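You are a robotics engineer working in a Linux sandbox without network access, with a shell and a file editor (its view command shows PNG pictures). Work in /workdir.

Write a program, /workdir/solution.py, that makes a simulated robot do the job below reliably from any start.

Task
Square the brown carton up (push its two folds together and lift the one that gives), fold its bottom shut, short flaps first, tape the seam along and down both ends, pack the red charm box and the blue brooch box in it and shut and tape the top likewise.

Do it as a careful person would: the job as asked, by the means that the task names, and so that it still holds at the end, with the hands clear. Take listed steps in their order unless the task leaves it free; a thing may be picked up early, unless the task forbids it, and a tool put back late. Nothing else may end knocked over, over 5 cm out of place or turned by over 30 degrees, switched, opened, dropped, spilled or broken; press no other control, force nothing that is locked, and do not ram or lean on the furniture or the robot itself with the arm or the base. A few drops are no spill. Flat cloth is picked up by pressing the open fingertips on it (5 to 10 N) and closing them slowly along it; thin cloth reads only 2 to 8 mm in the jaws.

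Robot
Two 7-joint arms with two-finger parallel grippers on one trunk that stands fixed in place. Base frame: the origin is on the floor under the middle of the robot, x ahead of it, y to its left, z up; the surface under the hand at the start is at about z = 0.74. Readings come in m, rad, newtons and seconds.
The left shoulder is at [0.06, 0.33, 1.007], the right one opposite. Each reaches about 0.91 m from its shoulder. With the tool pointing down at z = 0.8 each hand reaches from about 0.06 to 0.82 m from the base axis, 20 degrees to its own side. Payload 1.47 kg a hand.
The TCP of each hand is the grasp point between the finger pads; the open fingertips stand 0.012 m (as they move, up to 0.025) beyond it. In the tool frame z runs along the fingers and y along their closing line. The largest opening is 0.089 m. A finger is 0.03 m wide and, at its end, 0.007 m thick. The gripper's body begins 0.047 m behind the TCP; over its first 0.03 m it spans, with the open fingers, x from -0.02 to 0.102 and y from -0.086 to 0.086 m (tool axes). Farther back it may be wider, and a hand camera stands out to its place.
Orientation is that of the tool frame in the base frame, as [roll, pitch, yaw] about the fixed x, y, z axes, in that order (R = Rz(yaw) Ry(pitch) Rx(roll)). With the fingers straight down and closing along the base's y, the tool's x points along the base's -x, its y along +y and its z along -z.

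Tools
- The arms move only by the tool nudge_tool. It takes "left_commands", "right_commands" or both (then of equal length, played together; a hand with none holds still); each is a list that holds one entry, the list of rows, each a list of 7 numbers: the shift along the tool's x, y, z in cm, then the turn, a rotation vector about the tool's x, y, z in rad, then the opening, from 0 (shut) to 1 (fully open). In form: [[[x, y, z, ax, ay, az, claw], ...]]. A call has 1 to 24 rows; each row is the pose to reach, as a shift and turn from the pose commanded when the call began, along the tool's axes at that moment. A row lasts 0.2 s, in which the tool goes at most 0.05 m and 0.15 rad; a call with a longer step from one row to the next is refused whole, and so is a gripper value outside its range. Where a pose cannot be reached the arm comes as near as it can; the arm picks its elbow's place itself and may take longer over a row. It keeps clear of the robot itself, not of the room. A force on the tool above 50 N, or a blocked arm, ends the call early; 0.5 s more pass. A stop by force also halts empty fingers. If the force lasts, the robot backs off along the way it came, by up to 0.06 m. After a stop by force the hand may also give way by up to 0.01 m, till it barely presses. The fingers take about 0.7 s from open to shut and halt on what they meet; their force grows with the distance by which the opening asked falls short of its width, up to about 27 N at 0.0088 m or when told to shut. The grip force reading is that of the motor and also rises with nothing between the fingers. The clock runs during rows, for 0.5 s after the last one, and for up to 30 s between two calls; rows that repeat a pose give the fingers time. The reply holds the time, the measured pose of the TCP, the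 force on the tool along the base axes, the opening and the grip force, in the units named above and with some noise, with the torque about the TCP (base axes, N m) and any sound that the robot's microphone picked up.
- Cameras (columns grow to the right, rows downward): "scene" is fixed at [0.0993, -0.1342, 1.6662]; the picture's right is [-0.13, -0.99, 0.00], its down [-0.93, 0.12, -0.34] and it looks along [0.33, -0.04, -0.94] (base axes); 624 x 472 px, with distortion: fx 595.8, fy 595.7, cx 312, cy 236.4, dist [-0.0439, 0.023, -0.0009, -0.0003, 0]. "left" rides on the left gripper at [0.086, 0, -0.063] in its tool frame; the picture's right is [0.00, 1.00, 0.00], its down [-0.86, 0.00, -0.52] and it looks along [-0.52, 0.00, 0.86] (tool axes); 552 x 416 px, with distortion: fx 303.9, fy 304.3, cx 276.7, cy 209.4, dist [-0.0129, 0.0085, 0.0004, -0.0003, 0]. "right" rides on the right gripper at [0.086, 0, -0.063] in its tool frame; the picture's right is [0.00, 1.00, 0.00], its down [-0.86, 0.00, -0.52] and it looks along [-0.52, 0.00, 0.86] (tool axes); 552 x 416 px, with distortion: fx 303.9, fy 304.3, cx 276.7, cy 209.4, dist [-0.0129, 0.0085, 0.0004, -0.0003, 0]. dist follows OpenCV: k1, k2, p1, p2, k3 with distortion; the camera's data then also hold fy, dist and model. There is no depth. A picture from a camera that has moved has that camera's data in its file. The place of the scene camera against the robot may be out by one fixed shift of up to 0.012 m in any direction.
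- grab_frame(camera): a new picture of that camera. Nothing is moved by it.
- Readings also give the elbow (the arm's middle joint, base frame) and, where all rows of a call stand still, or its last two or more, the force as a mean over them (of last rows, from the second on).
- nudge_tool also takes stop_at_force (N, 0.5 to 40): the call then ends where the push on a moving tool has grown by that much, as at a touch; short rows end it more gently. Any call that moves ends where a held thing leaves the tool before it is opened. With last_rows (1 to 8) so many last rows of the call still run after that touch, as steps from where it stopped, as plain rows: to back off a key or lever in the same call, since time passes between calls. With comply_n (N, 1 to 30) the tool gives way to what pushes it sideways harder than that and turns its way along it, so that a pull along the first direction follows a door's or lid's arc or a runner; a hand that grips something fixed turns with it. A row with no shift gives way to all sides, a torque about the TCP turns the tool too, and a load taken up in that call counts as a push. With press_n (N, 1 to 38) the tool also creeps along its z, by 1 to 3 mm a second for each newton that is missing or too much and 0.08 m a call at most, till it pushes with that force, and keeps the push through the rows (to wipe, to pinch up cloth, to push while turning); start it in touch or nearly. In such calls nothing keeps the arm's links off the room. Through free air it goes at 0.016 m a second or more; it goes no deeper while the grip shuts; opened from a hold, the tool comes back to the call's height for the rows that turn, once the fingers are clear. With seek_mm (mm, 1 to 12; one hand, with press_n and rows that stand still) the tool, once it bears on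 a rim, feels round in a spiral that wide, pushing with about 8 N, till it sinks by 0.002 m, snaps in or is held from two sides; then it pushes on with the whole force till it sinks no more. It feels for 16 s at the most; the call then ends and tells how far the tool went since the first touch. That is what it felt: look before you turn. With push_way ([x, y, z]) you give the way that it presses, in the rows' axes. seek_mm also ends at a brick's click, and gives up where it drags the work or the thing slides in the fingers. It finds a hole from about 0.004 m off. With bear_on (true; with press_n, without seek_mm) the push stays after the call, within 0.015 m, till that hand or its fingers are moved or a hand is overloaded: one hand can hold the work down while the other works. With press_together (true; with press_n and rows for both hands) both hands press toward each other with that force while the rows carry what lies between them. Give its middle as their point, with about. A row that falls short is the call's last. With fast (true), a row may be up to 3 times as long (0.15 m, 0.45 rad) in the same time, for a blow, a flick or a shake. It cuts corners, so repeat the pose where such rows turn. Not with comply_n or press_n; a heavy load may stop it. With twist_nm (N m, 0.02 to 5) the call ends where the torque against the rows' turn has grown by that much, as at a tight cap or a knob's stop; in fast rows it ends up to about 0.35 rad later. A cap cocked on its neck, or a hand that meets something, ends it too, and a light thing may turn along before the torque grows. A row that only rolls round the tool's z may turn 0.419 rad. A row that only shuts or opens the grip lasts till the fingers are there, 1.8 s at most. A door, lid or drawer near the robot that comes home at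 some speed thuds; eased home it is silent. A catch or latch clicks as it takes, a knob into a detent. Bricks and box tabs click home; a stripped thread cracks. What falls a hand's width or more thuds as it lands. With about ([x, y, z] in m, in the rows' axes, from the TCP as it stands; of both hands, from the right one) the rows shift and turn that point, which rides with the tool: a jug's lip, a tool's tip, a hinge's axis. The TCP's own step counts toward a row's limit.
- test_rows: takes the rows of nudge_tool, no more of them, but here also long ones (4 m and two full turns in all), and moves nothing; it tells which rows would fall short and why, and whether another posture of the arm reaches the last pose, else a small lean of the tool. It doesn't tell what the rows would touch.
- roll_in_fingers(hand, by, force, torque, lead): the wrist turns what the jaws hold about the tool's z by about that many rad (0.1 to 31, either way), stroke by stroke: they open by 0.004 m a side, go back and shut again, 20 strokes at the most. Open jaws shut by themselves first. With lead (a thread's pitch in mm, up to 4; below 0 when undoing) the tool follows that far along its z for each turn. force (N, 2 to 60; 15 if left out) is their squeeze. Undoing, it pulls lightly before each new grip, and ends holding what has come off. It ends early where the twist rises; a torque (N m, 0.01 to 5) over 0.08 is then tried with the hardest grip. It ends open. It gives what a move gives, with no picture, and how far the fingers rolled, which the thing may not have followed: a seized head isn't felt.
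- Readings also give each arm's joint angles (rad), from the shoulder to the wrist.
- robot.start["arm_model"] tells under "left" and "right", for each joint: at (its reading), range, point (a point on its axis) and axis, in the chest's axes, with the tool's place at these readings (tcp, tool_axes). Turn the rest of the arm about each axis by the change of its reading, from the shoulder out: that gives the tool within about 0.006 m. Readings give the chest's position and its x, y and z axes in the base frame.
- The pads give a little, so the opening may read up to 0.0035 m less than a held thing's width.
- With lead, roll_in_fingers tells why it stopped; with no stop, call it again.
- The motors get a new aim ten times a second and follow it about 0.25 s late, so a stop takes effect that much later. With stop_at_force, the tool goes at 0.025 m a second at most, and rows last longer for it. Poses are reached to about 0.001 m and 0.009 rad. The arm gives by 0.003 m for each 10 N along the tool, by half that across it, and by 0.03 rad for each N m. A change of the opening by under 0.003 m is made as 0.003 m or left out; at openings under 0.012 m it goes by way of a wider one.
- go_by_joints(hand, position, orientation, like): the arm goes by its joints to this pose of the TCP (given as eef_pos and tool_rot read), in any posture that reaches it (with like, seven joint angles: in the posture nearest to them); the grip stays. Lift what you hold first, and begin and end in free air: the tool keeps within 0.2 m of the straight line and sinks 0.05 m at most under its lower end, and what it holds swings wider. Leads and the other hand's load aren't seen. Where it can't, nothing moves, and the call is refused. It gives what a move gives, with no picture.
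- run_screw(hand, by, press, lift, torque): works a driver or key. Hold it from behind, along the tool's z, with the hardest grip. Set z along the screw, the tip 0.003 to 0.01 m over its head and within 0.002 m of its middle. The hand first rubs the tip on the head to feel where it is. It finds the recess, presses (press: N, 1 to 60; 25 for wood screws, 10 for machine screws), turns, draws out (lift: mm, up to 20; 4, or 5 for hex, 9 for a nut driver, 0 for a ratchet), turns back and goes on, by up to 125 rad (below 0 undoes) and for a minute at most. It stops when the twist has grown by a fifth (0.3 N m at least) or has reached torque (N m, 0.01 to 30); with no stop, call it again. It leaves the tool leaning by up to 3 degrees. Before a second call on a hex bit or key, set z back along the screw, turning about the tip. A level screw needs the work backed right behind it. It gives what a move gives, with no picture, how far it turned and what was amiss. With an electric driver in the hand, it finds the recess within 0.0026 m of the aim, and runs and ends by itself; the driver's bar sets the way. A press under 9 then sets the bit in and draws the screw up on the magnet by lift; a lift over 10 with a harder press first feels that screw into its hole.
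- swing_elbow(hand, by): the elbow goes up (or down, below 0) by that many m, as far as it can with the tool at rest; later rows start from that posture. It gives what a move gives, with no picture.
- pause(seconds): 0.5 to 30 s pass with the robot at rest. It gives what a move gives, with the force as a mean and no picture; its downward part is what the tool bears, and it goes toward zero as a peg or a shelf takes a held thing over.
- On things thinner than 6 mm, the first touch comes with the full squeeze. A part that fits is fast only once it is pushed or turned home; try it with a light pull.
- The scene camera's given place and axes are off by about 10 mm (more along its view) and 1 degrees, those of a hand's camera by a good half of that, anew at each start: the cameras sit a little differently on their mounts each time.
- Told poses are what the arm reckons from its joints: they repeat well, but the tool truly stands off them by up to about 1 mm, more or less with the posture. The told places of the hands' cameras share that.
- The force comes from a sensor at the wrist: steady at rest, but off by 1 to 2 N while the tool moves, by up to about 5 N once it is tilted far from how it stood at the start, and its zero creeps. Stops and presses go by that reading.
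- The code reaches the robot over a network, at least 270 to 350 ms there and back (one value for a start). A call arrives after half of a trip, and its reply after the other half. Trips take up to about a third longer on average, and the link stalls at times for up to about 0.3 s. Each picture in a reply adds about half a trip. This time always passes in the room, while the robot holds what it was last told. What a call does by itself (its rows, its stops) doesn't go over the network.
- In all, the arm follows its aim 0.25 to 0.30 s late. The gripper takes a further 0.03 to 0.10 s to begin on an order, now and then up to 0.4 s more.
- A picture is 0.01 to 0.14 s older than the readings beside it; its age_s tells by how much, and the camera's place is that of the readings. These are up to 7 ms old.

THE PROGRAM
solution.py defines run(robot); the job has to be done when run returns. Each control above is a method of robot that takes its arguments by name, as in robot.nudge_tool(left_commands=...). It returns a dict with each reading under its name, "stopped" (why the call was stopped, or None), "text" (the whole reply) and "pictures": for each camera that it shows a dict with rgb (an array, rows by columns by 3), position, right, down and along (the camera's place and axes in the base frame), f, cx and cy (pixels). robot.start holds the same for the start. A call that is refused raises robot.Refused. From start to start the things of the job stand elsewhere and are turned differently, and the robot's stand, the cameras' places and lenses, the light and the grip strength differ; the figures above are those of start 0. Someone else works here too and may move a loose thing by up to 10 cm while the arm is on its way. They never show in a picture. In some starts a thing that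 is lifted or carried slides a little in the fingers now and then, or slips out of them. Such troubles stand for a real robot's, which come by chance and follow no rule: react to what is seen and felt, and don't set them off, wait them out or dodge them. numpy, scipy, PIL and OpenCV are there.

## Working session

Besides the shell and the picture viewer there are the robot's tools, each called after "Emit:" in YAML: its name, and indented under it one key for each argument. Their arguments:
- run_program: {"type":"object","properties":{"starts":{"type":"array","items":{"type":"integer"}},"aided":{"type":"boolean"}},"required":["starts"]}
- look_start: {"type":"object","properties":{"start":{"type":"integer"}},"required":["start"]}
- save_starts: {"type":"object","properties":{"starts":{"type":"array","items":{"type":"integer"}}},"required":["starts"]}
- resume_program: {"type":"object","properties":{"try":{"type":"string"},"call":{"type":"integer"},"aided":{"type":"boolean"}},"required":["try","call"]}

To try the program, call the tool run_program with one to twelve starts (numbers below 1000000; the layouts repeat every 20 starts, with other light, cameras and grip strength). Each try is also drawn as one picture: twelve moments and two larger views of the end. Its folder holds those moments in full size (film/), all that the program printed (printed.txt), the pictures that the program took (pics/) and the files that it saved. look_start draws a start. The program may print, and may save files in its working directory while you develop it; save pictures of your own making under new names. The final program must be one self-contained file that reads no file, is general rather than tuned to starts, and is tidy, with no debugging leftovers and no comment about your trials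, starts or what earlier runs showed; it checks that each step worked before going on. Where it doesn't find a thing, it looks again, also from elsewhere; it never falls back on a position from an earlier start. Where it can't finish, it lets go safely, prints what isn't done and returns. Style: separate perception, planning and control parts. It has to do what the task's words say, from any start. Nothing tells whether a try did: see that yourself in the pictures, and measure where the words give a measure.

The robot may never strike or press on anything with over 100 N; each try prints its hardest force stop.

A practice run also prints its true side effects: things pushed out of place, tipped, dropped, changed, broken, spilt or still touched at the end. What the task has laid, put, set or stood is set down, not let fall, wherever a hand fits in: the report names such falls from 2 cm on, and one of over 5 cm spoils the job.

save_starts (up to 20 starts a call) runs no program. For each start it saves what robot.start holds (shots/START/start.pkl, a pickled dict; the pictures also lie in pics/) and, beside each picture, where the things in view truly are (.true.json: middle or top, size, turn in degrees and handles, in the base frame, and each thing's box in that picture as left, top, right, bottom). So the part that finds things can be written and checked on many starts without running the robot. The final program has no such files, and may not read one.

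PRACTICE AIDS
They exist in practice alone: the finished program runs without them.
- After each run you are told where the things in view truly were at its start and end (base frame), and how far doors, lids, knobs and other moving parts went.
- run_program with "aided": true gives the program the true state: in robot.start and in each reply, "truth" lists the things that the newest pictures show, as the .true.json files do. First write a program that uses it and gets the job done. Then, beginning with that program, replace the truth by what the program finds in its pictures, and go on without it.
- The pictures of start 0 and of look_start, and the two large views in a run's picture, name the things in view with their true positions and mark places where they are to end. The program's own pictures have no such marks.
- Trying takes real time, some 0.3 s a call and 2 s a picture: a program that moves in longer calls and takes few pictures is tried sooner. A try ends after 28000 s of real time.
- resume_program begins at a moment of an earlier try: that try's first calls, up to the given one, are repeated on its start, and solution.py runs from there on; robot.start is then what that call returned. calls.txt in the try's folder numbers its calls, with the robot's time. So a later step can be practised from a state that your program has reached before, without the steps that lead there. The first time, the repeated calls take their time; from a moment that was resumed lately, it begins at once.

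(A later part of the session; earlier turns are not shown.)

Emit:
run_program:
  starts: [20,21,23,24,6,11,32,14,15,17,18,19]
  aided: true

```text
start 20: the program ran to its end; ended at 1116 s after 608 calls; force stops 0; side effects: none; picture: runs/052_start20/film.png
truly, at the start (base frame, m): brown carton middle [0.413, -0.212, 0.742], turned -109.0 degrees; red charm box middle [0.511, 0.015, 0.755], turned 173.0 degrees; brown carton inside top [0.371, -0.198, 0.818], turned -109.0 degrees; blue brooch box middle [0.338, -0.003, 0.757], turned 3.0 degrees; brown carton back wall middle [0.365, -0.354, 0.751], turned to 178.0 degrees (shut 90.0, open 0.0); brown carton back top flap middle [0.449, -0.383, 0.751], turned to 0.0 degrees (shut 90.0, open 0.0); brown carton back bottom flap middle [0.281, -0.326, 0.751], turned to 0.0 degrees (shut 90.0, open 0.0); brown carton left bottom flap middle [0.342, -0.156, 0.748], turned to 0.0 degrees (shut 90.0, open 0.0); brown carton left wall middle [0.423, -0.184, 0.748], turned to 2.0 degrees (shut 90.0, open 0.0); brown carton front top flap middle [0.497, -0.241, 0.742], turned to 0.0 degrees (shut 90.0, open 0.0); brown carton left top flap middle [0.503, -0.211, 0.748], turned to 0.0 degrees (shut 90.0, open 0.0); red tape gun middle [0.385, -0.55, 0.769], turned 1.0 degrees; brown carton front bottom flap middle [0.329, -0.184, 0.742], turned to 0.0 degrees (shut 90.0, open 0.0); carton leaflet middle [0.668, -0.22, 0.873], turned -88.0 degrees
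truly, at the end (base frame, m): brown carton middle [0.345, -0.111, 0.792], turned 40.0 degrees; brown carton front top flap middle [0.37, -0.14, 0.843], turned to 90.3 degrees (shut 90.0, open 0.0); brown carton right top flap middle [0.45, -0.125, 0.839], turned to 90.0 degrees (shut 90.0, open 0.0); red tape gun middle [0.382, -0.547, 0.769], turned 2.0 degrees; brown carton back top flap middle [0.424, -0.195, 0.843], turned to 90.3 degrees (shut 90.0, open 0.0); brown carton right wall middle [0.479, -0.099, 0.792], turned to 87.6 degrees (shut 90.0, open 0.0); brown carton left top flap middle [0.344, -0.211, 0.839], turned to 90.0 degrees (shut 90.0, open 0.0)
truly, parts that move: brown carton back wall turns from 90 (shut) to 0 (open) degrees: 178 at the start, 88.4 to 178 on the way, 92.4 at the end; brown carton back top flap turns from 90 (shut) to 0 (open) degrees: 0 at the start, -0.1 to 90.3 on the way, 90.3 at the end; brown carton back bottom flap turns from 90 (shut) to 0 (open) degrees: 0 at the start, -2.3 to 90.3 on the way, 90.1 at the end; brown carton left bottom flap turns from 90 (shut) to 0 (open) degrees: 0 at the start, 0 to 127.2 on the way, 89.9 at the end; brown carton left wall turns from 90 (shut) to 0 (open) degrees: 2 at the start, 2 to 91.6 on the way, 87.6 at the end; brown carton front top flap turns from 90 (shut) to 0 (open) degrees: 0 at the start, -2.3 to 90.7 on the way, 90.3 at the end; brown carton left top flap turns from 90 (shut) to 0 (open) degrees: 0 at the start, 0 to 127.4 on the way, 90 at the end; brown carton front bottom flap turns from 90 (shut) to 0 (open) degrees: 0 at the start, -0.6 to 90.7 on the way, 90.1 at the end
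end #608 t=1115 real 1707

start 21: the program ran to its end; ended at 1147 s after 621 calls; force stops 0; side effects: none; picture: runs/052_start21/film.png
truly, at the start (base frame, m): brown carton middle [0.572, -0.11, 0.742], turned -91.0 degrees; red charm box middle [0.637, 0.117, 0.755], turned 106.0 degrees; brown carton inside top [0.528, -0.11, 0.818], turned -91.0 degrees; blue brooch box middle [0.495, 0.1, 0.757], turned -98.0 degrees; brown carton back bottom flap middle [0.48, -0.258, 0.751], turned to 0.0 degrees (shut 90.0, open 0.0); brown carton front bottom flap middle [0.483, -0.109, 0.742], turned to 0.0 degrees (shut 90.0, open 0.0); brown carton left bottom flap middle [0.488, -0.079, 0.748], turned to 0.0 degrees (shut 90.0, open 0.0); brown carton back wall middle [0.569, -0.26, 0.751], turned to 178.0 degrees (shut 90.0, open 0.0); brown carton left wall middle [0.573, -0.08, 0.748], turned to 2.0 degrees (shut 90.0, open 0.0); brown carton back top flap middle [0.658, -0.262, 0.751], turned to 0.0 degrees (shut 90.0, open 0.0); brown carton front top flap middle [0.661, -0.112, 0.742], turned to 0.0 degrees (shut 90.0, open 0.0); brown carton left top flap middle [0.658, -0.082, 0.748], turned to 0.0 degrees (shut 90.0, open 0.0)
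truly, at the end (base frame, m): brown carton middle [0.577, -0.123, 0.792], turned 155.0 degrees; brown carton right top flap middle [0.545, -0.022, 0.839], turned to 90.0 degrees (shut 90.0, open 0.0); brown carton right wall middle [0.51, -0.007, 0.792], turned to 87.4 degrees (shut 90.0, open 0.0); brown carton back top flap middle [0.62, -0.016, 0.843], turned to 90.3 degrees (shut 90.0, open 0.0); brown carton front top flap middle [0.593, -0.089, 0.843], turned to 90.3 degrees (shut 90.0, open 0.0)
truly, parts that move: brown carton back bottom flap turns from 90 (shut) to 0 (open) degrees: 0 at the start, -2.3 to 90.4 on the way, 90.1 at the end; brown carton front bottom flap turns from 90 (shut) to 0 (open) degrees: 0 at the start, -0.4 to 90.7 on the way, 90.1 at the end; brown carton left bottom flap turns from 90 (shut) to 0 (open) degrees: 0 at the start, 0 to 136.3 on the way, 89.7 at the end; brown carton back wall turns from 90 (shut) to 0 (open) degrees: 178 at the start, 54.1 to 178 on the way, 92.6 at the end; brown carton left wall turns from 90 (shut) to 0 (open) degrees: 2 at the start, 2 to 125.9 on the way, 87.4 at the end; brown carton back top flap turns from 90 (shut) to 0 (open) degrees: 0 at the start, 0 to 90.3 on the way, 90.3 at the end; brown carton front top flap turns from 90 (shut) to 0 (open) degrees: 0 at the start, -2.3 to 90.3 on the way, 90.3 at the end; brown carton left top flap turns from 90 (shut) to 0 (open) degrees: 0 at the start, 0 to 128.2 on the way, 90 at the end
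end #621 t=1145 real 1709

start 23: the program ran to its end; ended at 1217 s after 626 calls; force stops 0; side effects: none; picture: runs/052_start23/film.png
truly, at the start (base frame, m): brown carton middle [0.545, -0.128, 0.742], turned -96.0 degrees; red charm box middle [0.623, 0.004, 0.755], turned -94.0 degrees; brown carton inside top [0.501, -0.124, 0.818], turned -96.0 degrees; blue brooch box middle [0.608, 0.129, 0.757], turned 67.0 degrees; brown carton back bottom flap middle [0.442, -0.269, 0.751], turned to 0.0 degrees (shut 90.0, open 0.0); brown carton back wall middle [0.53, -0.277, 0.751], turned to 178.0 degrees (shut 90.0, open 0.0); brown carton front bottom flap middle [0.457, -0.119, 0.742], turned to 0.0 degrees (shut 90.0, open 0.0); brown carton left bottom flap middle [0.463, -0.09, 0.748], turned to 0.0 degrees (shut 90.0, open 0.0); brown carton left wall middle [0.548, -0.098, 0.748], turned to 2.0 degrees (shut 90.0, open 0.0); brown carton back top flap middle [0.619, -0.286, 0.751], turned to 0.0 degrees (shut 90.0, open 0.0); brown carton front top flap middle [0.633, -0.137, 0.742], turned to 0.0 degrees (shut 90.0, open 0.0); brown carton left top flap middle [0.632, -0.106, 0.748], turned to 0.0 degrees (shut 90.0, open 0.0); red tape gun middle [0.543, -0.492, 0.769], turned -1.0 degrees; carton leaflet middle [0.875, -0.236, 0.873], turned -96.0 degrees
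truly, at the end (base frame, m): brown carton middle [0.643, 0.012, 0.792], turned -22.0 degrees; brown carton left top flap middle [0.554, -0.033, 0.839], turned to 90.0 degrees (shut 90.0, open 0.0); brown carton left wall middle [0.518, -0.02, 0.792], turned to 87.4 degrees (shut 90.0, open 0.0); brown carton front top flap middle [0.628, -0.024, 0.843], turned to 90.3 degrees (shut 90.0, open 0.0)
truly, parts that move: brown carton back bottom flap turns from 90 (shut) to 0 (open) degrees: 0 at the start, -2.3 to 90.3 on the way, 90.1 at the end; brown carton back wall turns from 90 (shut) to 0 (open) degrees: 178 at the start, 88.2 to 178 on the way, 92.6 at the end; brown carton front bottom flap turns from 90 (shut) to 0 (open) degrees: 0 at the start, -0.9 to 90.7 on the way, 90.1 at the end; brown carton left bottom flap turns from 90 (shut) to 0 (open) degrees: 0 at the start, 0 to 131.3 on the way, 89.8 at the end; brown carton left wall turns from 90 (shut) to 0 (open) degrees: 2 at the start, 2 to 91.8 on the way, 87.4 at the end; brown carton back top flap turns from 90 (shut) to 0 (open) degrees: 0 at the start, -2.2 to 90.3 on the way, 90.3 at the end; brown carton front top flap turns from 90 (shut) to 0 (open) degrees: 0 at the start, 0 to 90.7 on the way, 90.3 at the end; brown carton left top flap turns from 90 (shut) to 0 (open) degrees: 0 at the start, 0 to 129.6 on the way, 90 at the end
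Could not pack the red box yet: the grip did not take hold
end #626 t=1215 real 1817

start 24: the program ran to its end; ended at 1139 s after 612 calls; force stops 0; side effects: none; picture: runs/052_start24/film.png
truly, at the start (base frame, m): brown carton middle [0.495, -0.067, 0.742], turned 13.0 degrees; red charm box middle [0.659, 0.211, 0.755], turned -99.0 degrees; brown carton inside top [0.505, -0.111, 0.818], turned 13.0 degrees; blue brooch box middle [0.507, 0.159, 0.757], turned -141.0 degrees; brown carton left bottom flap middle [0.485, -0.157, 0.748], turned to 0.0 degrees (shut 90.0, open 0.0); brown carton left wall middle [0.466, -0.074, 0.748], turned to 2.0 degrees (shut 90.0, open 0.0); brown carton front bottom flap middle [0.515, -0.154, 0.742], turned to 0.0 degrees (shut 90.0, open 0.0); brown carton left top flap middle [0.447, 0.009, 0.748], turned to 0.0 degrees (shut 90.0, open 0.0); brown carton front top flap middle [0.475, 0.019, 0.742], turned to 0.0 degrees (shut 90.0, open 0.0); brown carton back top flap middle [0.621, 0.053, 0.751], turned to 0.0 degrees (shut 90.0, open 0.0); brown carton right top flap middle [0.651, 0.056, 0.744], turned to -0.0 degrees (shut 90.0, open 0.0); brown carton back bottom flap middle [0.661, -0.12, 0.751], turned to 0.0 degrees (shut 90.0, open 0.0); brown carton back wall middle [0.641, -0.033, 0.751], turned to 178.0 degrees (shut 90.0, open 0.0); red tape gun middle [0.591, -0.352, 0.769], turned 9.0 degrees
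truly, at the end (base frame, m): brown carton middle [0.536, -0.111, 0.792], turned 162.0 degrees
truly, parts that move: brown carton left bottom flap turns from 90 (shut) to 0 (open) degrees: 0 at the start, 0 to 129.3 on the way, 89.7 at the end; brown carton left wall turns from 90 (shut) to 0 (open) degrees: 2 at the start, 2 to 91.8 on the way, 87.4 at the end; brown carton front bottom flap turns from 90 (shut) to 0 (open) degrees: 0 at the start, -2.3 to 90.3 on the way, 90.1 at the end; brown carton left top flap turns from 90 (shut) to 0 (open) degrees: 0 at the start, 0 to 127.7 on the way, 90 at the end; brown carton front top flap turns from 90 (shut) to 0 (open) degrees: 0 at the start, -2.3 to 90.3 on the way, 90.3 at the end; brown carton back top flap turns from 90 (shut) to 0 (open) degrees: 0 at the start, -0.2 to 90.6 on the way, 90.3 at the end; brown carton right top flap turns from 90 (shut) to 0 (open) degrees: -0 at the start, -0 to 127 on the way, 90 at the end; brown carton back bottom flap turns from 90 (shut) to 0 (open) degrees: 0 at the start, -0.4 to 90.7 on the way, 90.1 at the end
end #612 t=1138 real 1732

start 6: the program ran to its end; ended at 1245 s after 681 calls; force stops 0; side effects: none; picture: runs/052_start6/film.png
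truly, at the start (base frame, m): brown carton middle [0.494, -0.018, 0.742], turned -98.0 degrees; red charm box middle [0.604, 0.224, 0.755], turned 6.0 degrees; brown carton inside top [0.45, -0.012, 0.818], turned -98.0 degrees; blue brooch box middle [0.35, 0.183, 0.757], turned -128.0 degrees; brown carton back wall middle [0.474, -0.167, 0.751], turned to 178.0 degrees (shut 90.0, open 0.0); brown carton back bottom flap middle [0.386, -0.155, 0.751], turned to 0.0 degrees (shut 90.0, open 0.0); brown carton back top flap middle [0.562, -0.178, 0.751], turned to 0.0 degrees (shut 90.0, open 0.0); brown carton front bottom flap middle [0.406, -0.006, 0.742], turned to 0.0 degrees (shut 90.0, open 0.0); brown carton left wall middle [0.498, 0.012, 0.748], turned to 2.0 degrees (shut 90.0, open 0.0); brown carton left bottom flap middle [0.414, 0.023, 0.748], turned to 0.0 degrees (shut 90.0, open 0.0); brown carton front top flap middle [0.582, -0.03, 0.742], turned to 0.0 degrees (shut 90.0, open 0.0); red tape gun middle [0.499, -0.37, 0.769], turned 9.0 degrees; brown carton left top flap middle [0.582, 0.0, 0.748], turned to 0.0 degrees (shut 90.0, open 0.0); carton leaflet middle [0.784, -0.069, 0.873], turned -86.0 degrees
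truly, at the end (base frame, m): brown carton middle [0.443, -0.093, 0.792], turned 30.0 degrees; brown carton left top flap middle [0.423, -0.191, 0.839], turned to 90.0 degrees (shut 90.0, open 0.0); brown carton back top flap middle [0.506, -0.19, 0.843], turned to 90.3 degrees (shut 90.0, open 0.0); brown carton left wall middle [0.391, -0.211, 0.792], turned to 87.4 degrees (shut 90.0, open 0.0); red tape gun middle [0.495, -0.373, 0.769], turned 11.0 degrees; brown carton front top flap middle [0.462, -0.126, 0.843], turned to 90.3 degrees (shut 90.0, open 0.0)
truly, parts that move: brown carton back wall turns from 90 (shut) to 0 (open) degrees: 178 at the start, 45 to 178 on the way, 92.6 at the end; brown carton back bottom flap turns from 90 (shut) to 0 (open) degrees: 0 at the start, -0.2 to 90.7 on the way, 90 at the end; brown carton back top flap turns from 90 (shut) to 0 (open) degrees: 0 at the start, -2.3 to 90.3 on the way, 90.3 at the end; brown carton front bottom flap turns from 90 (shut) to 0 (open) degrees: 0 at the start, -2.3 to 90.3 on the way, 90.1 at the end; brown carton left wall turns from 90 (shut) to 0 (open) degrees: 2 at the start, 2 to 135 on the way, 87.4 at the end; brown carton left bottom flap turns from 90 (shut) to 0 (open) degrees: 0 at the start, 0 to 129.3 on the way, 89.8 at the end; brown carton front top flap turns from 90 (shut) to 0 (open) degrees: 0 at the start, 0 to 90.7 on the way, 90.3 at the end; brown carton left top flap turns from 90 (shut) to 0 (open) degrees: 0 at the start, 0 to 127.9 on the way, 90 at the end
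Could not square the carton up yet: stopped in row 3 (right hand): the held thing left the tool; the commanded pose is now the mea
Could not square the carton up yet: the hands have no room at the carton
Could not square the carton up yet: the hands have no room at the carton
end #681 t=1243 real 1812

start 11: the program ran to its end; ended at 1208 s after 628 calls; force stops 0; side effects: none; picture: runs/052_start11/film.png
truly, at the start (base frame, m): brown carton middle [0.494, 0.012, 0.742], turned -84.0 degrees; red charm box middle [0.572, 0.202, 0.755], turned -132.0 degrees; brown carton inside top [0.45, 0.007, 0.818], turned -84.0 degrees; blue brooch box middle [0.422, 0.249, 0.757], turned -45.0 degrees; brown carton back bottom flap middle [0.422, -0.147, 0.751], turned to 0.0 degrees (shut 90.0, open 0.0); brown carton back wall middle [0.51, -0.138, 0.751], turned to 178.0 degrees (shut 90.0, open 0.0); brown carton front bottom flap middle [0.406, 0.002, 0.742], turned to 0.0 degrees (shut 90.0, open 0.0); brown carton back top flap middle [0.598, -0.128, 0.751], turned to 0.0 degrees (shut 90.0, open 0.0); brown carton left bottom flap middle [0.407, 0.033, 0.748], turned to 0.0 degrees (shut 90.0, open 0.0); brown carton left wall middle [0.491, 0.041, 0.748], turned to 2.0 degrees (shut 90.0, open 0.0); brown carton front top flap middle [0.583, 0.021, 0.742], turned to 0.0 degrees (shut 90.0, open 0.0); brown carton left top flap middle [0.576, 0.05, 0.748], turned to 0.0 degrees (shut 90.0, open 0.0); red tape gun middle [0.566, -0.346, 0.769], turned 11.0 degrees; carton leaflet middle [0.839, -0.028, 0.873], turned -84.0 degrees
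truly, at the end (base frame, m): brown carton middle [0.583, 0.078, 0.792], turned -16.0 degrees; brown carton left top flap middle [0.499, 0.024, 0.839], turned to 90.0 degrees (shut 90.0, open 0.0); brown carton front top flap middle [0.572, 0.041, 0.843], turned to 90.3 degrees (shut 90.0, open 0.0)
truly, parts that move: brown carton back bottom flap turns from 90 (shut) to 0 (open) degrees: 0 at the start, -2.3 to 90.3 on the way, 90.1 at the end; brown carton back wall turns from 90 (shut) to 0 (open) degrees: 178 at the start, 47.9 to 178 on the way, 92.6 at the end; brown carton front bottom flap turns from 90 (shut) to 0 (open) degrees: 0 at the start, -0.2 to 90.7 on the way, 90.1 at the end; brown carton back top flap turns from 90 (shut) to 0 (open) degrees: 0 at the start, -1.7 to 90.6 on the way, 90.3 at the end; brown carton left bottom flap turns from 90 (shut) to 0 (open) degrees: 0 at the start, 0 to 134.8 on the way, 89.8 at the end; brown carton left wall turns from 90 (shut) to 0 (open) degrees: 2 at the start, 2 to 132.1 on the way, 87.4 at the end; brown carton front top flap turns from 90 (shut) to 0 (open) degrees: 0 at the start, -2.3 to 90.3 on the way, 90.3 at the end; brown carton left top flap turns from 90 (shut) to 0 (open) degrees: 0 at the start, 0 to 128.7 on the way, 90 at the end
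end #628 t=1206 real 1806

start 32: the program ran to its end; ended at 1182 s after 630 calls; force stops 0; side effects: none; picture: runs/052_start32/film.png
truly, at the start (base frame, m): brown carton middle [0.522, -0.129, 0.742], turned -114.0 degrees; red charm box middle [0.547, 0.11, 0.755], turned 18.0 degrees; brown carton inside top [0.481, -0.111, 0.818], turned -114.0 degrees; blue brooch box middle [0.37, 0.041, 0.757], turned 8.0 degrees; brown carton back wall middle [0.462, -0.266, 0.751], turned to 178.0 degrees (shut 90.0, open 0.0); brown carton back top flap middle [0.544, -0.302, 0.751], turned to 0.0 degrees (shut 90.0, open 0.0); red tape gun middle [0.454, -0.466, 0.769], turned -1.0 degrees; brown carton back bottom flap middle [0.381, -0.231, 0.751], turned to 0.0 degrees (shut 90.0, open 0.0); brown carton front top flap middle [0.604, -0.165, 0.742], turned to 0.0 degrees (shut 90.0, open 0.0); brown carton left wall middle [0.534, -0.102, 0.748], turned to 2.0 degrees (shut 90.0, open 0.0); carton leaflet middle [0.76, -0.229, 0.873], turned -97.0 degrees; brown carton left top flap middle [0.612, -0.136, 0.748], turned to 0.0 degrees (shut 90.0, open 0.0); brown carton left bottom flap middle [0.456, -0.068, 0.748], turned to 0.0 degrees (shut 90.0, open 0.0); brown carton front bottom flap middle [0.441, -0.094, 0.742], turned to 0.0 degrees (shut 90.0, open 0.0)
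truly, at the end (base frame, m): brown carton middle [0.539, -0.26, 0.792], turned -153.0 degrees; red tape gun middle [0.446, -0.464, 0.769], turned 1.0 degrees; brown carton right top flap middle [0.44, -0.223, 0.839], turned to 90.0 degrees (shut 90.0, open 0.0)
truly, parts that move: brown carton back wall turns from 90 (shut) to 0 (open) degrees: 178 at the start, 89 to 178 on the way, 92.6 at the end; brown carton back top flap turns from 90 (shut) to 0 (open) degrees: 0 at the start, -2.2 to 90.3 on the way, 90.3 at the end; brown carton back bottom flap turns from 90 (shut) to 0 (open) degrees: 0 at the start, -1 to 90.3 on the way, 90.1 at the end; brown carton front top flap turns from 90 (shut) to 0 (open) degrees: 0 at the start, -1.7 to 90.3 on the way, 90.3 at the end; brown carton left wall turns from 90 (shut) to 0 (open) degrees: 2 at the start, 2 to 91 on the way, 87.4 at the end; brown carton left top flap turns from 90 (shut) to 0 (open) degrees: 0 at the start, 0 to 128.7 on the way, 90 at the end; brown carton left bottom flap turns from 90 (shut) to 0 (open) degrees: 0 at the start, 0 to 124.8 on the way, 89.7 at the end; brown carton front bottom flap turns from 90 (shut) to 0 (open) degrees: 0 at the start, -2.2 to 90.7 on the way, 90 at the end
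end #630 t=1180 real 1750

start 14: the program ran to its end; ended at 1137 s after 599 calls; force stops 0; side effects: none; picture: runs/052_start14/film.png
truly, at the start (base frame, m): brown carton middle [0.512, -0.006, 0.742], turned -107.0 degrees; red charm box middle [0.601, 0.223, 0.755], turned -121.0 degrees; brown carton inside top [0.469, 0.007, 0.818], turned -107.0 degrees; blue brooch box middle [0.453, 0.224, 0.757], turned 80.0 degrees; brown carton back wall middle [0.468, -0.15, 0.751], turned to 178.0 degrees (shut 90.0, open 0.0); brown carton back bottom flap middle [0.383, -0.124, 0.751], turned to 0.0 degrees (shut 90.0, open 0.0); brown carton back top flap middle [0.553, -0.176, 0.751], turned to 0.0 degrees (shut 90.0, open 0.0); brown carton front bottom flap middle [0.427, 0.019, 0.742], turned to 0.0 degrees (shut 90.0, open 0.0); brown carton left wall middle [0.521, 0.022, 0.748], turned to 2.0 degrees (shut 90.0, open 0.0); brown carton left bottom flap middle [0.44, 0.047, 0.748], turned to 0.0 degrees (shut 90.0, open 0.0); red tape gun middle [0.529, -0.354, 0.769], turned 7.0 degrees; brown carton front top flap middle [0.597, -0.032, 0.742], turned to 0.0 degrees (shut 90.0, open 0.0); brown carton left top flap middle [0.602, -0.002, 0.748], turned to 0.0 degrees (shut 90.0, open 0.0); carton leaflet middle [0.805, -0.022, 0.873], turned -90.0 degrees
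truly, at the end (base frame, m): brown carton middle [0.448, -0.062, 0.792], turned 35.0 degrees; brown carton left top flap middle [0.438, -0.161, 0.839], turned to 90.0 degrees (shut 90.0, open 0.0); brown carton back top flap middle [0.52, -0.152, 0.843], turned to 90.3 degrees (shut 90.0, open 0.0); brown carton left wall middle [0.408, -0.185, 0.792], turned to 87.4 degrees (shut 90.0, open 0.0)
truly, parts that move: brown carton back wall turns from 90 (shut) to 0 (open) degrees: 178 at the start, 56.4 to 178 on the way, 92.6 at the end; brown carton back bottom flap turns from 90 (shut) to 0 (open) degrees: 0 at the start, -0.5 to 90.7 on the way, 90 at the end; brown carton back top flap turns from 90 (shut) to 0 (open) degrees: 0 at the start, -2.2 to 90.3 on the way, 90.3 at the end; brown carton front bottom flap turns from 90 (shut) to 0 (open) degrees: 0 at the start, -2.3 to 90.3 on the way, 90.1 at the end; brown carton left wall turns from 90 (shut) to 0 (open) degrees: 2 at the start, 2 to 123.6 on the way, 87.4 at the end; brown carton left bottom flap turns from 90 (shut) to 0 (open) degrees: 0 at the start, 0 to 127.6 on the way, 89.8 at the end; brown carton front top flap turns from 90 (shut) to 0 (open) degrees: 0 at the start, 0 to 90.3 on the way, 90.3 at the end; brown carton left top flap turns from 90 (shut) to 0 (open) degrees: 0 at the start, 0 to 126.7 on the way, 90 at the end
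end #599 t=1135 real 1670

start 15: the program ran to its end; ended at 221 s after 129 calls; force stops 0; side effects: order brooch on the floor; picture: runs/052_start15/film.png
truly, at the start (base frame, m): brown carton middle [0.447, -0.182, 0.742], turned -95.0 degrees; red charm box middle [0.649, 0.037, 0.755], turned -127.0 degrees; brown carton inside top [0.403, -0.179, 0.818], turned -95.0 degrees; blue brooch box middle [0.405, 0.05, 0.757], turned 0.0 degrees; brown carton back wall middle [0.435, -0.332, 0.751], turned to 178.0 degrees (shut 90.0, open 0.0); brown carton back bottom flap middle [0.346, -0.324, 0.751], turned to 0.0 degrees (shut 90.0, open 0.0); brown carton left wall middle [0.45, -0.152, 0.748], turned to 2.0 degrees (shut 90.0, open 0.0); brown carton front bottom flap middle [0.359, -0.175, 0.742], turned to 0.0 degrees (shut 90.0, open 0.0); brown carton left bottom flap middle [0.365, -0.145, 0.748], turned to 0.0 degrees (shut 90.0, open 0.0); brown carton back top flap middle [0.523, -0.339, 0.751], turned to 0.0 degrees (shut 90.0, open 0.0); brown carton front top flap middle [0.536, -0.19, 0.742], turned to 0.0 degrees (shut 90.0, open 0.0); brown carton left top flap middle [0.535, -0.16, 0.748], turned to 0.0 degrees (shut 90.0, open 0.0); carton leaflet middle [0.757, -0.269, 0.873], turned -91.0 degrees; red tape gun middle [0.463, -0.548, 0.769], turned 4.0 degrees
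truly, at the end (base frame, m): brown carton middle [0.507, 0.035, 0.742], turned -103.0 degrees; red charm box middle [0.689, 0.074, 0.755], turned -165.0 degrees; brown carton inside top [0.464, 0.046, 0.818], turned -103.0 degrees; brown carton back bottom flap middle [0.393, -0.058, 0.839], turned to 0.0 degrees (shut 90.0, open 0.0); brown carton back wall middle [0.48, -0.079, 0.839], turned to 141.5 degrees (shut 90.0, open 0.0); brown carton left bottom flap middle [0.435, 0.101, 0.792], turned to 0.5 degrees (shut 90.0, open 0.0); brown carton left wall middle [0.518, 0.082, 0.792], turned to 38.5 degrees (shut 90.0, open 0.0); brown carton back top flap middle [0.566, -0.099, 0.839], turned to 0.5 degrees (shut 90.0, open 0.0); brown carton right bottom flap middle [0.386, -0.105, 0.789], turned to -0.0 degrees (shut 90.0, open 0.0); red tape gun middle [0.463, -0.548, 0.769], turned 4.0 degrees; brown carton front bottom flap middle [0.42, 0.056, 0.742], turned to 0.0 degrees (shut 90.0, open 0.0); brown carton right wall middle [0.469, -0.125, 0.789], turned to 38.5 degrees (shut 90.0, open 0.0)
truly, parts that move: brown carton back wall turns from 90 (shut) to 0 (open) degrees: 178 at the start, 88.3 to 178 on the way, 141.5 at the end; brown carton back bottom flap turns from 90 (shut) to 0 (open) degrees: 0 at the start, 0 to 0 on the way, 0 at the end; brown carton left wall turns from 90 (shut) to 0 (open) degrees: 2 at the start, 2 to 91.7 on the way, 38.5 at the end; brown carton front bottom flap turns from 90 (shut) to 0 (open) degrees: 0 at the start, 0 to 0 on the way, 0 at the end; brown carton left bottom flap turns from 90 (shut) to 0 (open) degrees: 0 at the start, 0 to 0.5 on the way, 0.5 at the end; brown carton back top flap turns from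 90 (shut) to 0 (open) degrees: 0 at the start, 0 to 0.5 on the way, 0.5 at the end; brown carton front top flap turns from 90 (shut) to 0 (open) degrees: 0 at the start, 0 to 0.2 on the way, 0.2 at the end; brown carton left top flap turns from 90 (shut) to 0 (open) degrees: 0 at the start, 0 to 0.7 on the way, 0.7 at the end
Could not square the carton up yet: the hands have no room at the carton
Could not square the carton up yet: the hands have no room at the carton
Could not square the carton up yet: the hands have no room at the carton
Could not square the carton up yet: the hands have no room at the carton
Could not square the carton up yet: the hands have no room at the carton
end #129 t=209 real 301

start 17: the program ran to its end; ended at 1157 s after 643 calls; force stops 0; side effects: none; picture: runs/052_start17/film.png
truly, at the start (base frame, m): brown carton middle [0.419, -0.04, 0.742], turned -88.0 degrees; red charm box middle [0.576, 0.195, 0.755], turned -24.0 degrees; brown carton inside top [0.374, -0.041, 0.818], turned -88.0 degrees; blue brooch box middle [0.42, 0.144, 0.757], turned 123.0 degrees; brown carton back wall middle [0.423, -0.189, 0.751], turned to 178.0 degrees (shut 90.0, open 0.0); brown carton back top flap middle [0.512, -0.187, 0.751], turned to 0.0 degrees (shut 90.0, open 0.0); brown carton back bottom flap middle [0.334, -0.192, 0.751], turned to 0.0 degrees (shut 90.0, open 0.0); brown carton left wall middle [0.418, -0.01, 0.748], turned to 2.0 degrees (shut 90.0, open 0.0); brown carton front top flap middle [0.507, -0.037, 0.742], turned to 0.0 degrees (shut 90.0, open 0.0); brown carton left top flap middle [0.503, -0.007, 0.748], turned to 0.0 degrees (shut 90.0, open 0.0); brown carton front bottom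 flap middle [0.33, -0.042, 0.742], turned to 0.0 degrees (shut 90.0, open 0.0); brown carton left bottom flap middle [0.333, -0.012, 0.748], turned to 0.0 degrees (shut 90.0, open 0.0); red tape gun middle [0.503, -0.403, 0.769], turned 0.0 degrees; carton leaflet middle [0.8, -0.066, 0.873], turned -93.0 degrees
truly, at the end (base frame, m): brown carton middle [0.509, -0.057, 0.792], turned 165.0 degrees; brown carton right top flap middle [0.459, 0.037, 0.839], turned to 90.0 degrees (shut 90.0, open 0.0); brown carton back top flap middle [0.532, 0.057, 0.843], turned to 90.3 degrees (shut 90.0, open 0.0); brown carton right wall middle [0.422, 0.045, 0.792], turned to 87.4 degrees (shut 90.0, open 0.0); brown carton front top flap middle [0.519, -0.02, 0.843], turned to 90.3 degrees (shut 90.0, open 0.0); brown carton back wall middle [0.541, 0.094, 0.792], turned to 92.6 degrees (shut 90.0, open 0.0); red tape gun middle [0.502, -0.404, 0.769], turned 4.0 degrees; brown carton left top flap middle [0.591, 0.0, 0.839], turned to 90.0 degrees (shut 90.0, open 0.0)
truly, parts that move: brown carton back wall turns from 90 (shut) to 0 (open) degrees: 178 at the start, 45 to 178 on the way, 92.6 at the end; brown carton back top flap turns from 90 (shut) to 0 (open) degrees: 0 at the start, -0.8 to 90.3 on the way, 90.3 at the end; brown carton back bottom flap turns from 90 (shut) to 0 (open) degrees: 0 at the start, -0.1 to 90.7 on the way, 90.2 at the end; brown carton left wall turns from 90 (shut) to 0 (open) degrees: 2 at the start, 2 to 135 on the way, 87.4 at the end; brown carton front top flap turns from 90 (shut) to 0 (open) degrees: 0 at the start, -2.3 to 90.6 on the way, 90.3 at the end; brown carton left top flap turns from 90 (shut) to 0 (open)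 degrees: 0 at the start, 0 to 125.3 on the way, 90 at the end; brown carton front bottom flap turns from 90 (shut) to 0 (open) degrees: 0 at the start, -2.2 to 90.3 on the way, 90.1 at the end; brown carton left bottom flap turns from 90 (shut) to 0 (open) degrees: 0 at the start, 0 to 122.5 on the way, 89.7 at the end
end #643 t=1156 real 1790

start 18: the program ran to its end; ended at 1222 s after 629 calls; force stops 0; side effects: none; picture: runs/052_start18/film.png
truly, at the start (base frame, m): brown carton middle [0.56, -0.093, 0.742], turned -97.0 degrees; red charm box middle [0.704, 0.07, 0.755], turned 66.0 degrees; brown carton inside top [0.516, -0.088, 0.818], turned -97.0 degrees; blue brooch box middle [0.557, 0.104, 0.757], turned -14.0 degrees; brown carton back bottom flap middle [0.454, -0.231, 0.751], turned to 0.0 degrees (shut 90.0, open 0.0); brown carton back wall middle [0.542, -0.242, 0.751], turned to 178.0 degrees (shut 90.0, open 0.0); brown carton front bottom flap middle [0.472, -0.082, 0.742], turned to 0.0 degrees (shut 90.0, open 0.0); brown carton left bottom flap middle [0.479, -0.053, 0.748], turned to 0.0 degrees (shut 90.0, open 0.0); brown carton left wall middle [0.564, -0.063, 0.748], turned to 2.0 degrees (shut 90.0, open 0.0); brown carton back top flap middle [0.63, -0.252, 0.751], turned to 0.0 degrees (shut 90.0, open 0.0); brown carton front top flap middle [0.648, -0.104, 0.742], turned to 0.0 degrees (shut 90.0, open 0.0); brown carton left top flap middle [0.648, -0.073, 0.748], turned to 0.0 degrees (shut 90.0, open 0.0); red tape gun middle [0.55, -0.457, 0.769], turned -2.0 degrees
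truly, at the end (base frame, m): brown carton middle [0.624, 0.04, 0.792], turned -21.0 degrees; brown carton left top flap middle [0.536, -0.007, 0.839], turned to 90.0 degrees (shut 90.0, open 0.0); brown carton front top flap middle [0.611, 0.004, 0.843], turned to 90.3 degrees (shut 90.0, open 0.0); brown carton left wall middle [0.5, 0.005, 0.792], turned to 87.4 degrees (shut 90.0, open 0.0)
truly, parts that move: brown carton back bottom flap turns from 90 (shut) to 0 (open) degrees: 0 at the start, -0.3 to 90.3 on the way, 90.1 at the end; brown carton back wall turns from 90 (shut) to 0 (open) degrees: 178 at the start, 46.4 to 178 on the way, 92.6 at the end; brown carton front bottom flap turns from 90 (shut) to 0 (open) degrees: 0 at the start, -2.2 to 90.3 on the way, 90.1 at the end; brown carton left bottom flap turns from 90 (shut) to 0 (open) degrees: 0 at the start, 0 to 129 on the way, 89.8 at the end; brown carton left wall turns from 90 (shut) to 0 (open) degrees: 2 at the start, 2 to 133.6 on the way, 87.4 at the end; brown carton back top flap turns from 90 (shut) to 0 (open) degrees: 0 at the start, -1.6 to 90.3 on the way, 90.3 at the end; brown carton front top flap turns from 90 (shut) to 0 (open) degrees: 0 at the start, -2.3 to 90.5 on the way, 90.3 at the end; brown carton left top flap turns from 90 (shut) to 0 (open) degrees: 0 at the start, 0 to 128.7 on the way, 90 at the end
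Could not pack the red box yet: stopped in row 7 (left hand): the held thing left the tool; the commanded pose is now the measured
end #629 t=1220 real 1810

start 19: the program ran to its end; ended at 1370 s after 702 calls; force stops 0; side effects: none; picture: runs/052_start19/film.png
truly, at the start (base frame, m): brown carton middle [0.44, -0.206, 0.742], turned -83.0 degrees; red charm box middle [0.503, 0.003, 0.755], turned 86.0 degrees; brown carton inside top [0.395, -0.211, 0.818], turned -83.0 degrees; blue brooch box middle [0.375, 0.026, 0.757], turned 56.0 degrees; brown carton back wall middle [0.458, -0.354, 0.751], turned to 178.0 degrees (shut 90.0, open 0.0); brown carton back bottom flap middle [0.37, -0.365, 0.751], turned to 0.0 degrees (shut 90.0, open 0.0); brown carton back top flap middle [0.546, -0.343, 0.751], turned to 0.0 degrees (shut 90.0, open 0.0); brown carton front bottom flap middle [0.351, -0.216, 0.742], turned to 0.0 degrees (shut 90.0, open 0.0); brown carton left wall middle [0.436, -0.176, 0.748], turned to 2.0 degrees (shut 90.0, open 0.0); brown carton left bottom flap middle [0.352, -0.186, 0.748], turned to 0.0 degrees (shut 90.0, open 0.0); red tape gun middle [0.446, -0.53, 0.769], turned -1.0 degrees; brown carton front top flap middle [0.528, -0.195, 0.742], turned to 0.0 degrees (shut 90.0, open 0.0); brown carton left top flap middle [0.52, -0.165, 0.748], turned to 0.0 degrees (shut 90.0, open 0.0); carton leaflet middle [0.767, -0.267, 0.873], turned -98.0 degrees
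truly, at the end (base frame, m): brown carton middle [0.465, -0.221, 0.792], turned -138.0 degrees; brown carton back top flap middle [0.383, -0.139, 0.843], turned to 90.2 degrees (shut 90.0, open 0.0); brown carton left top flap middle [0.464, -0.121, 0.839], turned to 89.9 degrees (shut 90.0, open 0.0); red tape gun middle [0.442, -0.532, 0.769], turned 3.0 degrees; brown carton back wall middle [0.358, -0.111, 0.792], turned to 92.6 degrees (shut 90.0, open 0.0); brown carton front top flap middle [0.44, -0.192, 0.843], turned to 90.1 degrees (shut 90.0, open 0.0); brown carton left wall middle [0.491, -0.094, 0.792], turned to 87.4 degrees (shut 90.0, open 0.0); brown carton right top flap middle [0.359, -0.211, 0.839], turned to 89.9 degrees (shut 90.0, open 0.0)
truly, parts that move: brown carton back wall turns from 90 (shut) to 0 (open) degrees: 178 at the start, 45.2 to 178 on the way, 92.6 at the end; brown carton back bottom flap turns from 90 (shut) to 0 (open) degrees: 0 at the start, -2.3 to 90.3 on the way, 90.1 at the end; brown carton back top flap turns from 90 (shut) to 0 (open) degrees: 0 at the start, 0 to 90.7 on the way, 90.2 at the end; brown carton front bottom flap turns from 90 (shut) to 0 (open) degrees: 0 at the start, -0.1 to 90.7 on the way, 90 at the end; brown carton left wall turns from 90 (shut) to 0 (open) degrees: 2 at the start, 2 to 134.8 on the way, 87.4 at the end; brown carton left bottom flap turns from 90 (shut) to 0 (open) degrees: 0 at the start, 0 to 126 on the way, 89.7 at the end; brown carton front top flap turns from 90 (shut) to 0 (open) degrees: 0 at the start, -2.3 to 90.3 on the way, 90.1 at the end; brown carton left top flap turns from 90 (shut) to 0 (open) degrees: 0 at the start, 0 to 127.3 on the way, 89.9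 at the end
Could not tape the top yet: the tape does not cover the seam and both ends
end #702 t=1368 real 2161
```

```bash
cd /workdir; grep -v "^Could" runs/052_start15/log.txt | head -24 | cut -c1-170; echo; sed -n '/^\[1\]/,/^\[2\]/p' runs/052_start6/log.txt | cut -c1-170 | head -30; for s in 20 21 23 24 11 32 14 17 18 19; do echo -n "$s: "; sed -n '/^\[1\]/,/^\[2\]/p' runs/052_start$s/log.txt | grep -A1 "/15.0" | tr '\n' ' ' | cut -c1-200; echo; done
```

```text
[0] find the things #0 t=0 real 0 cpu 0
[1] square the carton up #54 t=87 real 87 cpu 5
   #63 at carton cost 0.39 {'l': (-1, (0.14, 0.095), 0, -90), 'r': (1, (0.14, 0.095), 0, 90)} err 2,-2,-0/0.1 -> 441,-243,-105 sk2 
     #68 bear l 6.1/7.0 in 2 by 5 o0.0 
     #71 bear r 6.4/7.0 in 1 by 1 o0.0 
   #80 see 442,-245,-105 sk2  s0.98 err 0,-2,-0/0.3 | sk2  @461,-171
   #80 see blue box s0.90 err -1,4,0/1.0
   #89 at carton cost 0.53 {'l': (-1, 1), 'r': (1, 1)} err 0,-1,-0/0.5 
   #95 nudge_tool stopped in row 1 (right hand): the held thing left the tool; the comma
   #96 nudge_tool stopped in row 1 (right hand): the held thing left the tool; the comma
   #97 nudge_tool stopped in row 1 (right hand): the held thing left the tool; the comma
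   #98 nudge_tool stopped in row 1 (right hand): the held thing left the tool; the comma
   #100 nudge_tool stopped in row 1 (right hand): the held thing left the tool; the comma
     #101 bear r 12.9/15.0 in 7 by 2 o46.5 
   #102 nudge_tool stopped in row 3 (right hand): the held thing left the tool; the comma
   #104 nudge_tool  heard: thud
   #114 see 493,-24,-103 sk38  s0.95 err -1,-2,-0/-0.1 | sk38  @507,35
   #114 see red box s0.92 err 2,1,0/-5.8
   #114 see blue box s0.00 err 95,-144,740/-80.0
   #117 see 493,-24,-103 sk38  s0.94 err -1,-1,-0/-0.1 | sk38  @507,35
   #117 see red box s1.00 err -0,0,0/-2.1
   #117 see blue box s0.00 err 95,-144,740/-80.0
   #120 see 493,-24,-103 sk38  s0.96 err -1,-2,-0/-0.1 | sk38  @507,35
   #120 see blue box s0.00 err 95,-144,740/-80.0

[1] square the carton up #55 t=88 real 92 cpu 5
   #65 at carton cost 0.69 {'l': (-1, 1), 'r': (1, 1)} err 1,-1,-0/0.3 
   #71 nudge_tool stopped in row 1 (right hand): the held thing left the tool; the comma
   #72 nudge_tool stopped in row 1 (right hand): the held thing left the tool; the comma
   #73 nudge_tool stopped in row 1 (right hand): the held thing left the tool; the comma
   #74 nudge_tool stopped in row 1 (right hand): the held thing left the tool; the comma
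     #76 bear r 14.0/15.0 in 6 by 4 o47.7 
   #77 nudge_tool stopped in row 4 (right hand): the held thing left the tool; the comma
   #78 nudge_tool stopped in row 3 (right hand): the held thing left the tool; the comma
   #79 nudge_tool stopped in row 3 (right hand): the held thing left the tool; the comma
   #80 nudge_tool stopped in row 3 (right hand): the held thing left the tool; the comma
Could not square the carton up yet: stopped in row 3 (right hand): the held thing left the tool; the commanded pose is now the measured one
   #82 nudge_tool stopped in row 3 (right hand): the held thing left the tool; the comma
   #95 see 497,-10,-97 sk43  s0.95 err 1,0,-0/-0.2 | sk43  @503,44
Could not square the carton up yet: the hands have no room at the carton
   #98 see 497,-10,-97 sk43  s0.93 err 1,0,-0/-0.2 | sk43  @503,44
   #104 at blue box cost 1.00 {'r': (1,)} err 1,0,0/0.4 
   #117 held blue box s0.99 d [ 0.  0. -2.] [-0.  -1.4 -0. ] err 1,-1,-2/-0.2
   #120 nudge_tool stopped in row 15 (right hand): the force on the tool changed by as mu
   #127 see 497,-10,-97 sk43  s0.94 err 1,0,-0/-0.2 | sk43  @503,44
Could not square the carton up yet: the hands have no room at the carton
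   #130 see 497,-10,-97 sk43  s0.94 err 1,0,-0/-0.2 | sk43  @503,44
   #137 at red box cost 0.51 {'l': (-1,)} err 1,-0,0/-0.2 
   #146 held red box s1.00 d [-1. -0. -3.] [-0.  -0.6 -0. ] err -1,1,-3/0.4
   #149 nudge_tool stopped in row 14 (left hand): the force on the tool changed by as muc
   #156 see 497,-10,-97 sk43  s0.95 err 1,0,-0/-0.2 | sk43  @503,44
   #167 at carton cost 0.49 {'l': (-1, 1), 'r': (1, 1)} err 1,-0,-0/-0.3 
     #173 bear r 12.9/15.0 in 1 by 4 o46.7 
   #175 nudge_tool stopped in row 13 (right hand): the held thing left the tool; the comm
   #186 see 502,27,-97 sk80  s0.96 err 1,-2,-0/-0.4 | sk79  @503,42
20:      #94 bear r 15.9/15.0 in 1 by 3 o46.0     #106 see 389,-220,-101 sk75  s0.95 err -0,0,-0/0.2 | sk75  @393,-201 

21:      #105 bear r 14.7/15.0 in 2 by 6 o46.4     #107 nudge_tool stopped in row 10 (right hand): the held thing left the tool; the comm 

23:      #99 bear r 14.9/15.0 in 1 by 3 o45.1     #113 see 465,-170,-104 sk75  s0.95 err -1,1,-0/-0.1 | sk75  @470,-152 

24:      #107 bear r 14.8/15.0 in 6 by 3 o47.1     #108 nudge_tool stopped in row 5 (right hand): the held thing left the tool; the comma 

11:      #100 bear r 13.7/15.0 in 1 by 4 o46.8     #102 nudge_tool stopped in row 12 (right hand): the held thing left the tool; the comm 

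32:      #104 bear r 13.4/15.0 in 7 by 3 o46.0     #105 nudge_tool stopped in row 5 (right hand): the held thing left the tool; the comma 

14:      #72 bear r 13.2/15.0 in 1 by 4 o47.3     #74 nudge_tool stopped in row 10 (right hand): the held thing left the tool; the comm 

17:      #117 bear r 16.1/15.0 in 1 by 4 o46.4     #119 nudge_tool stopped in row 13 (right hand): the held thing left the tool; the comm 

18:      #102 bear r 13.2/15.0 in 1 by 4 o46.1     #104 nudge_tool stopped in row 12 (right hand): the held thing left the tool; the comm 

19:      #99 bear r 14.4/15.0 in 1 by 3 o46.3     #101 nudge_tool stopped in row 12 (right hand): the held thing left the tool; the comm 
```

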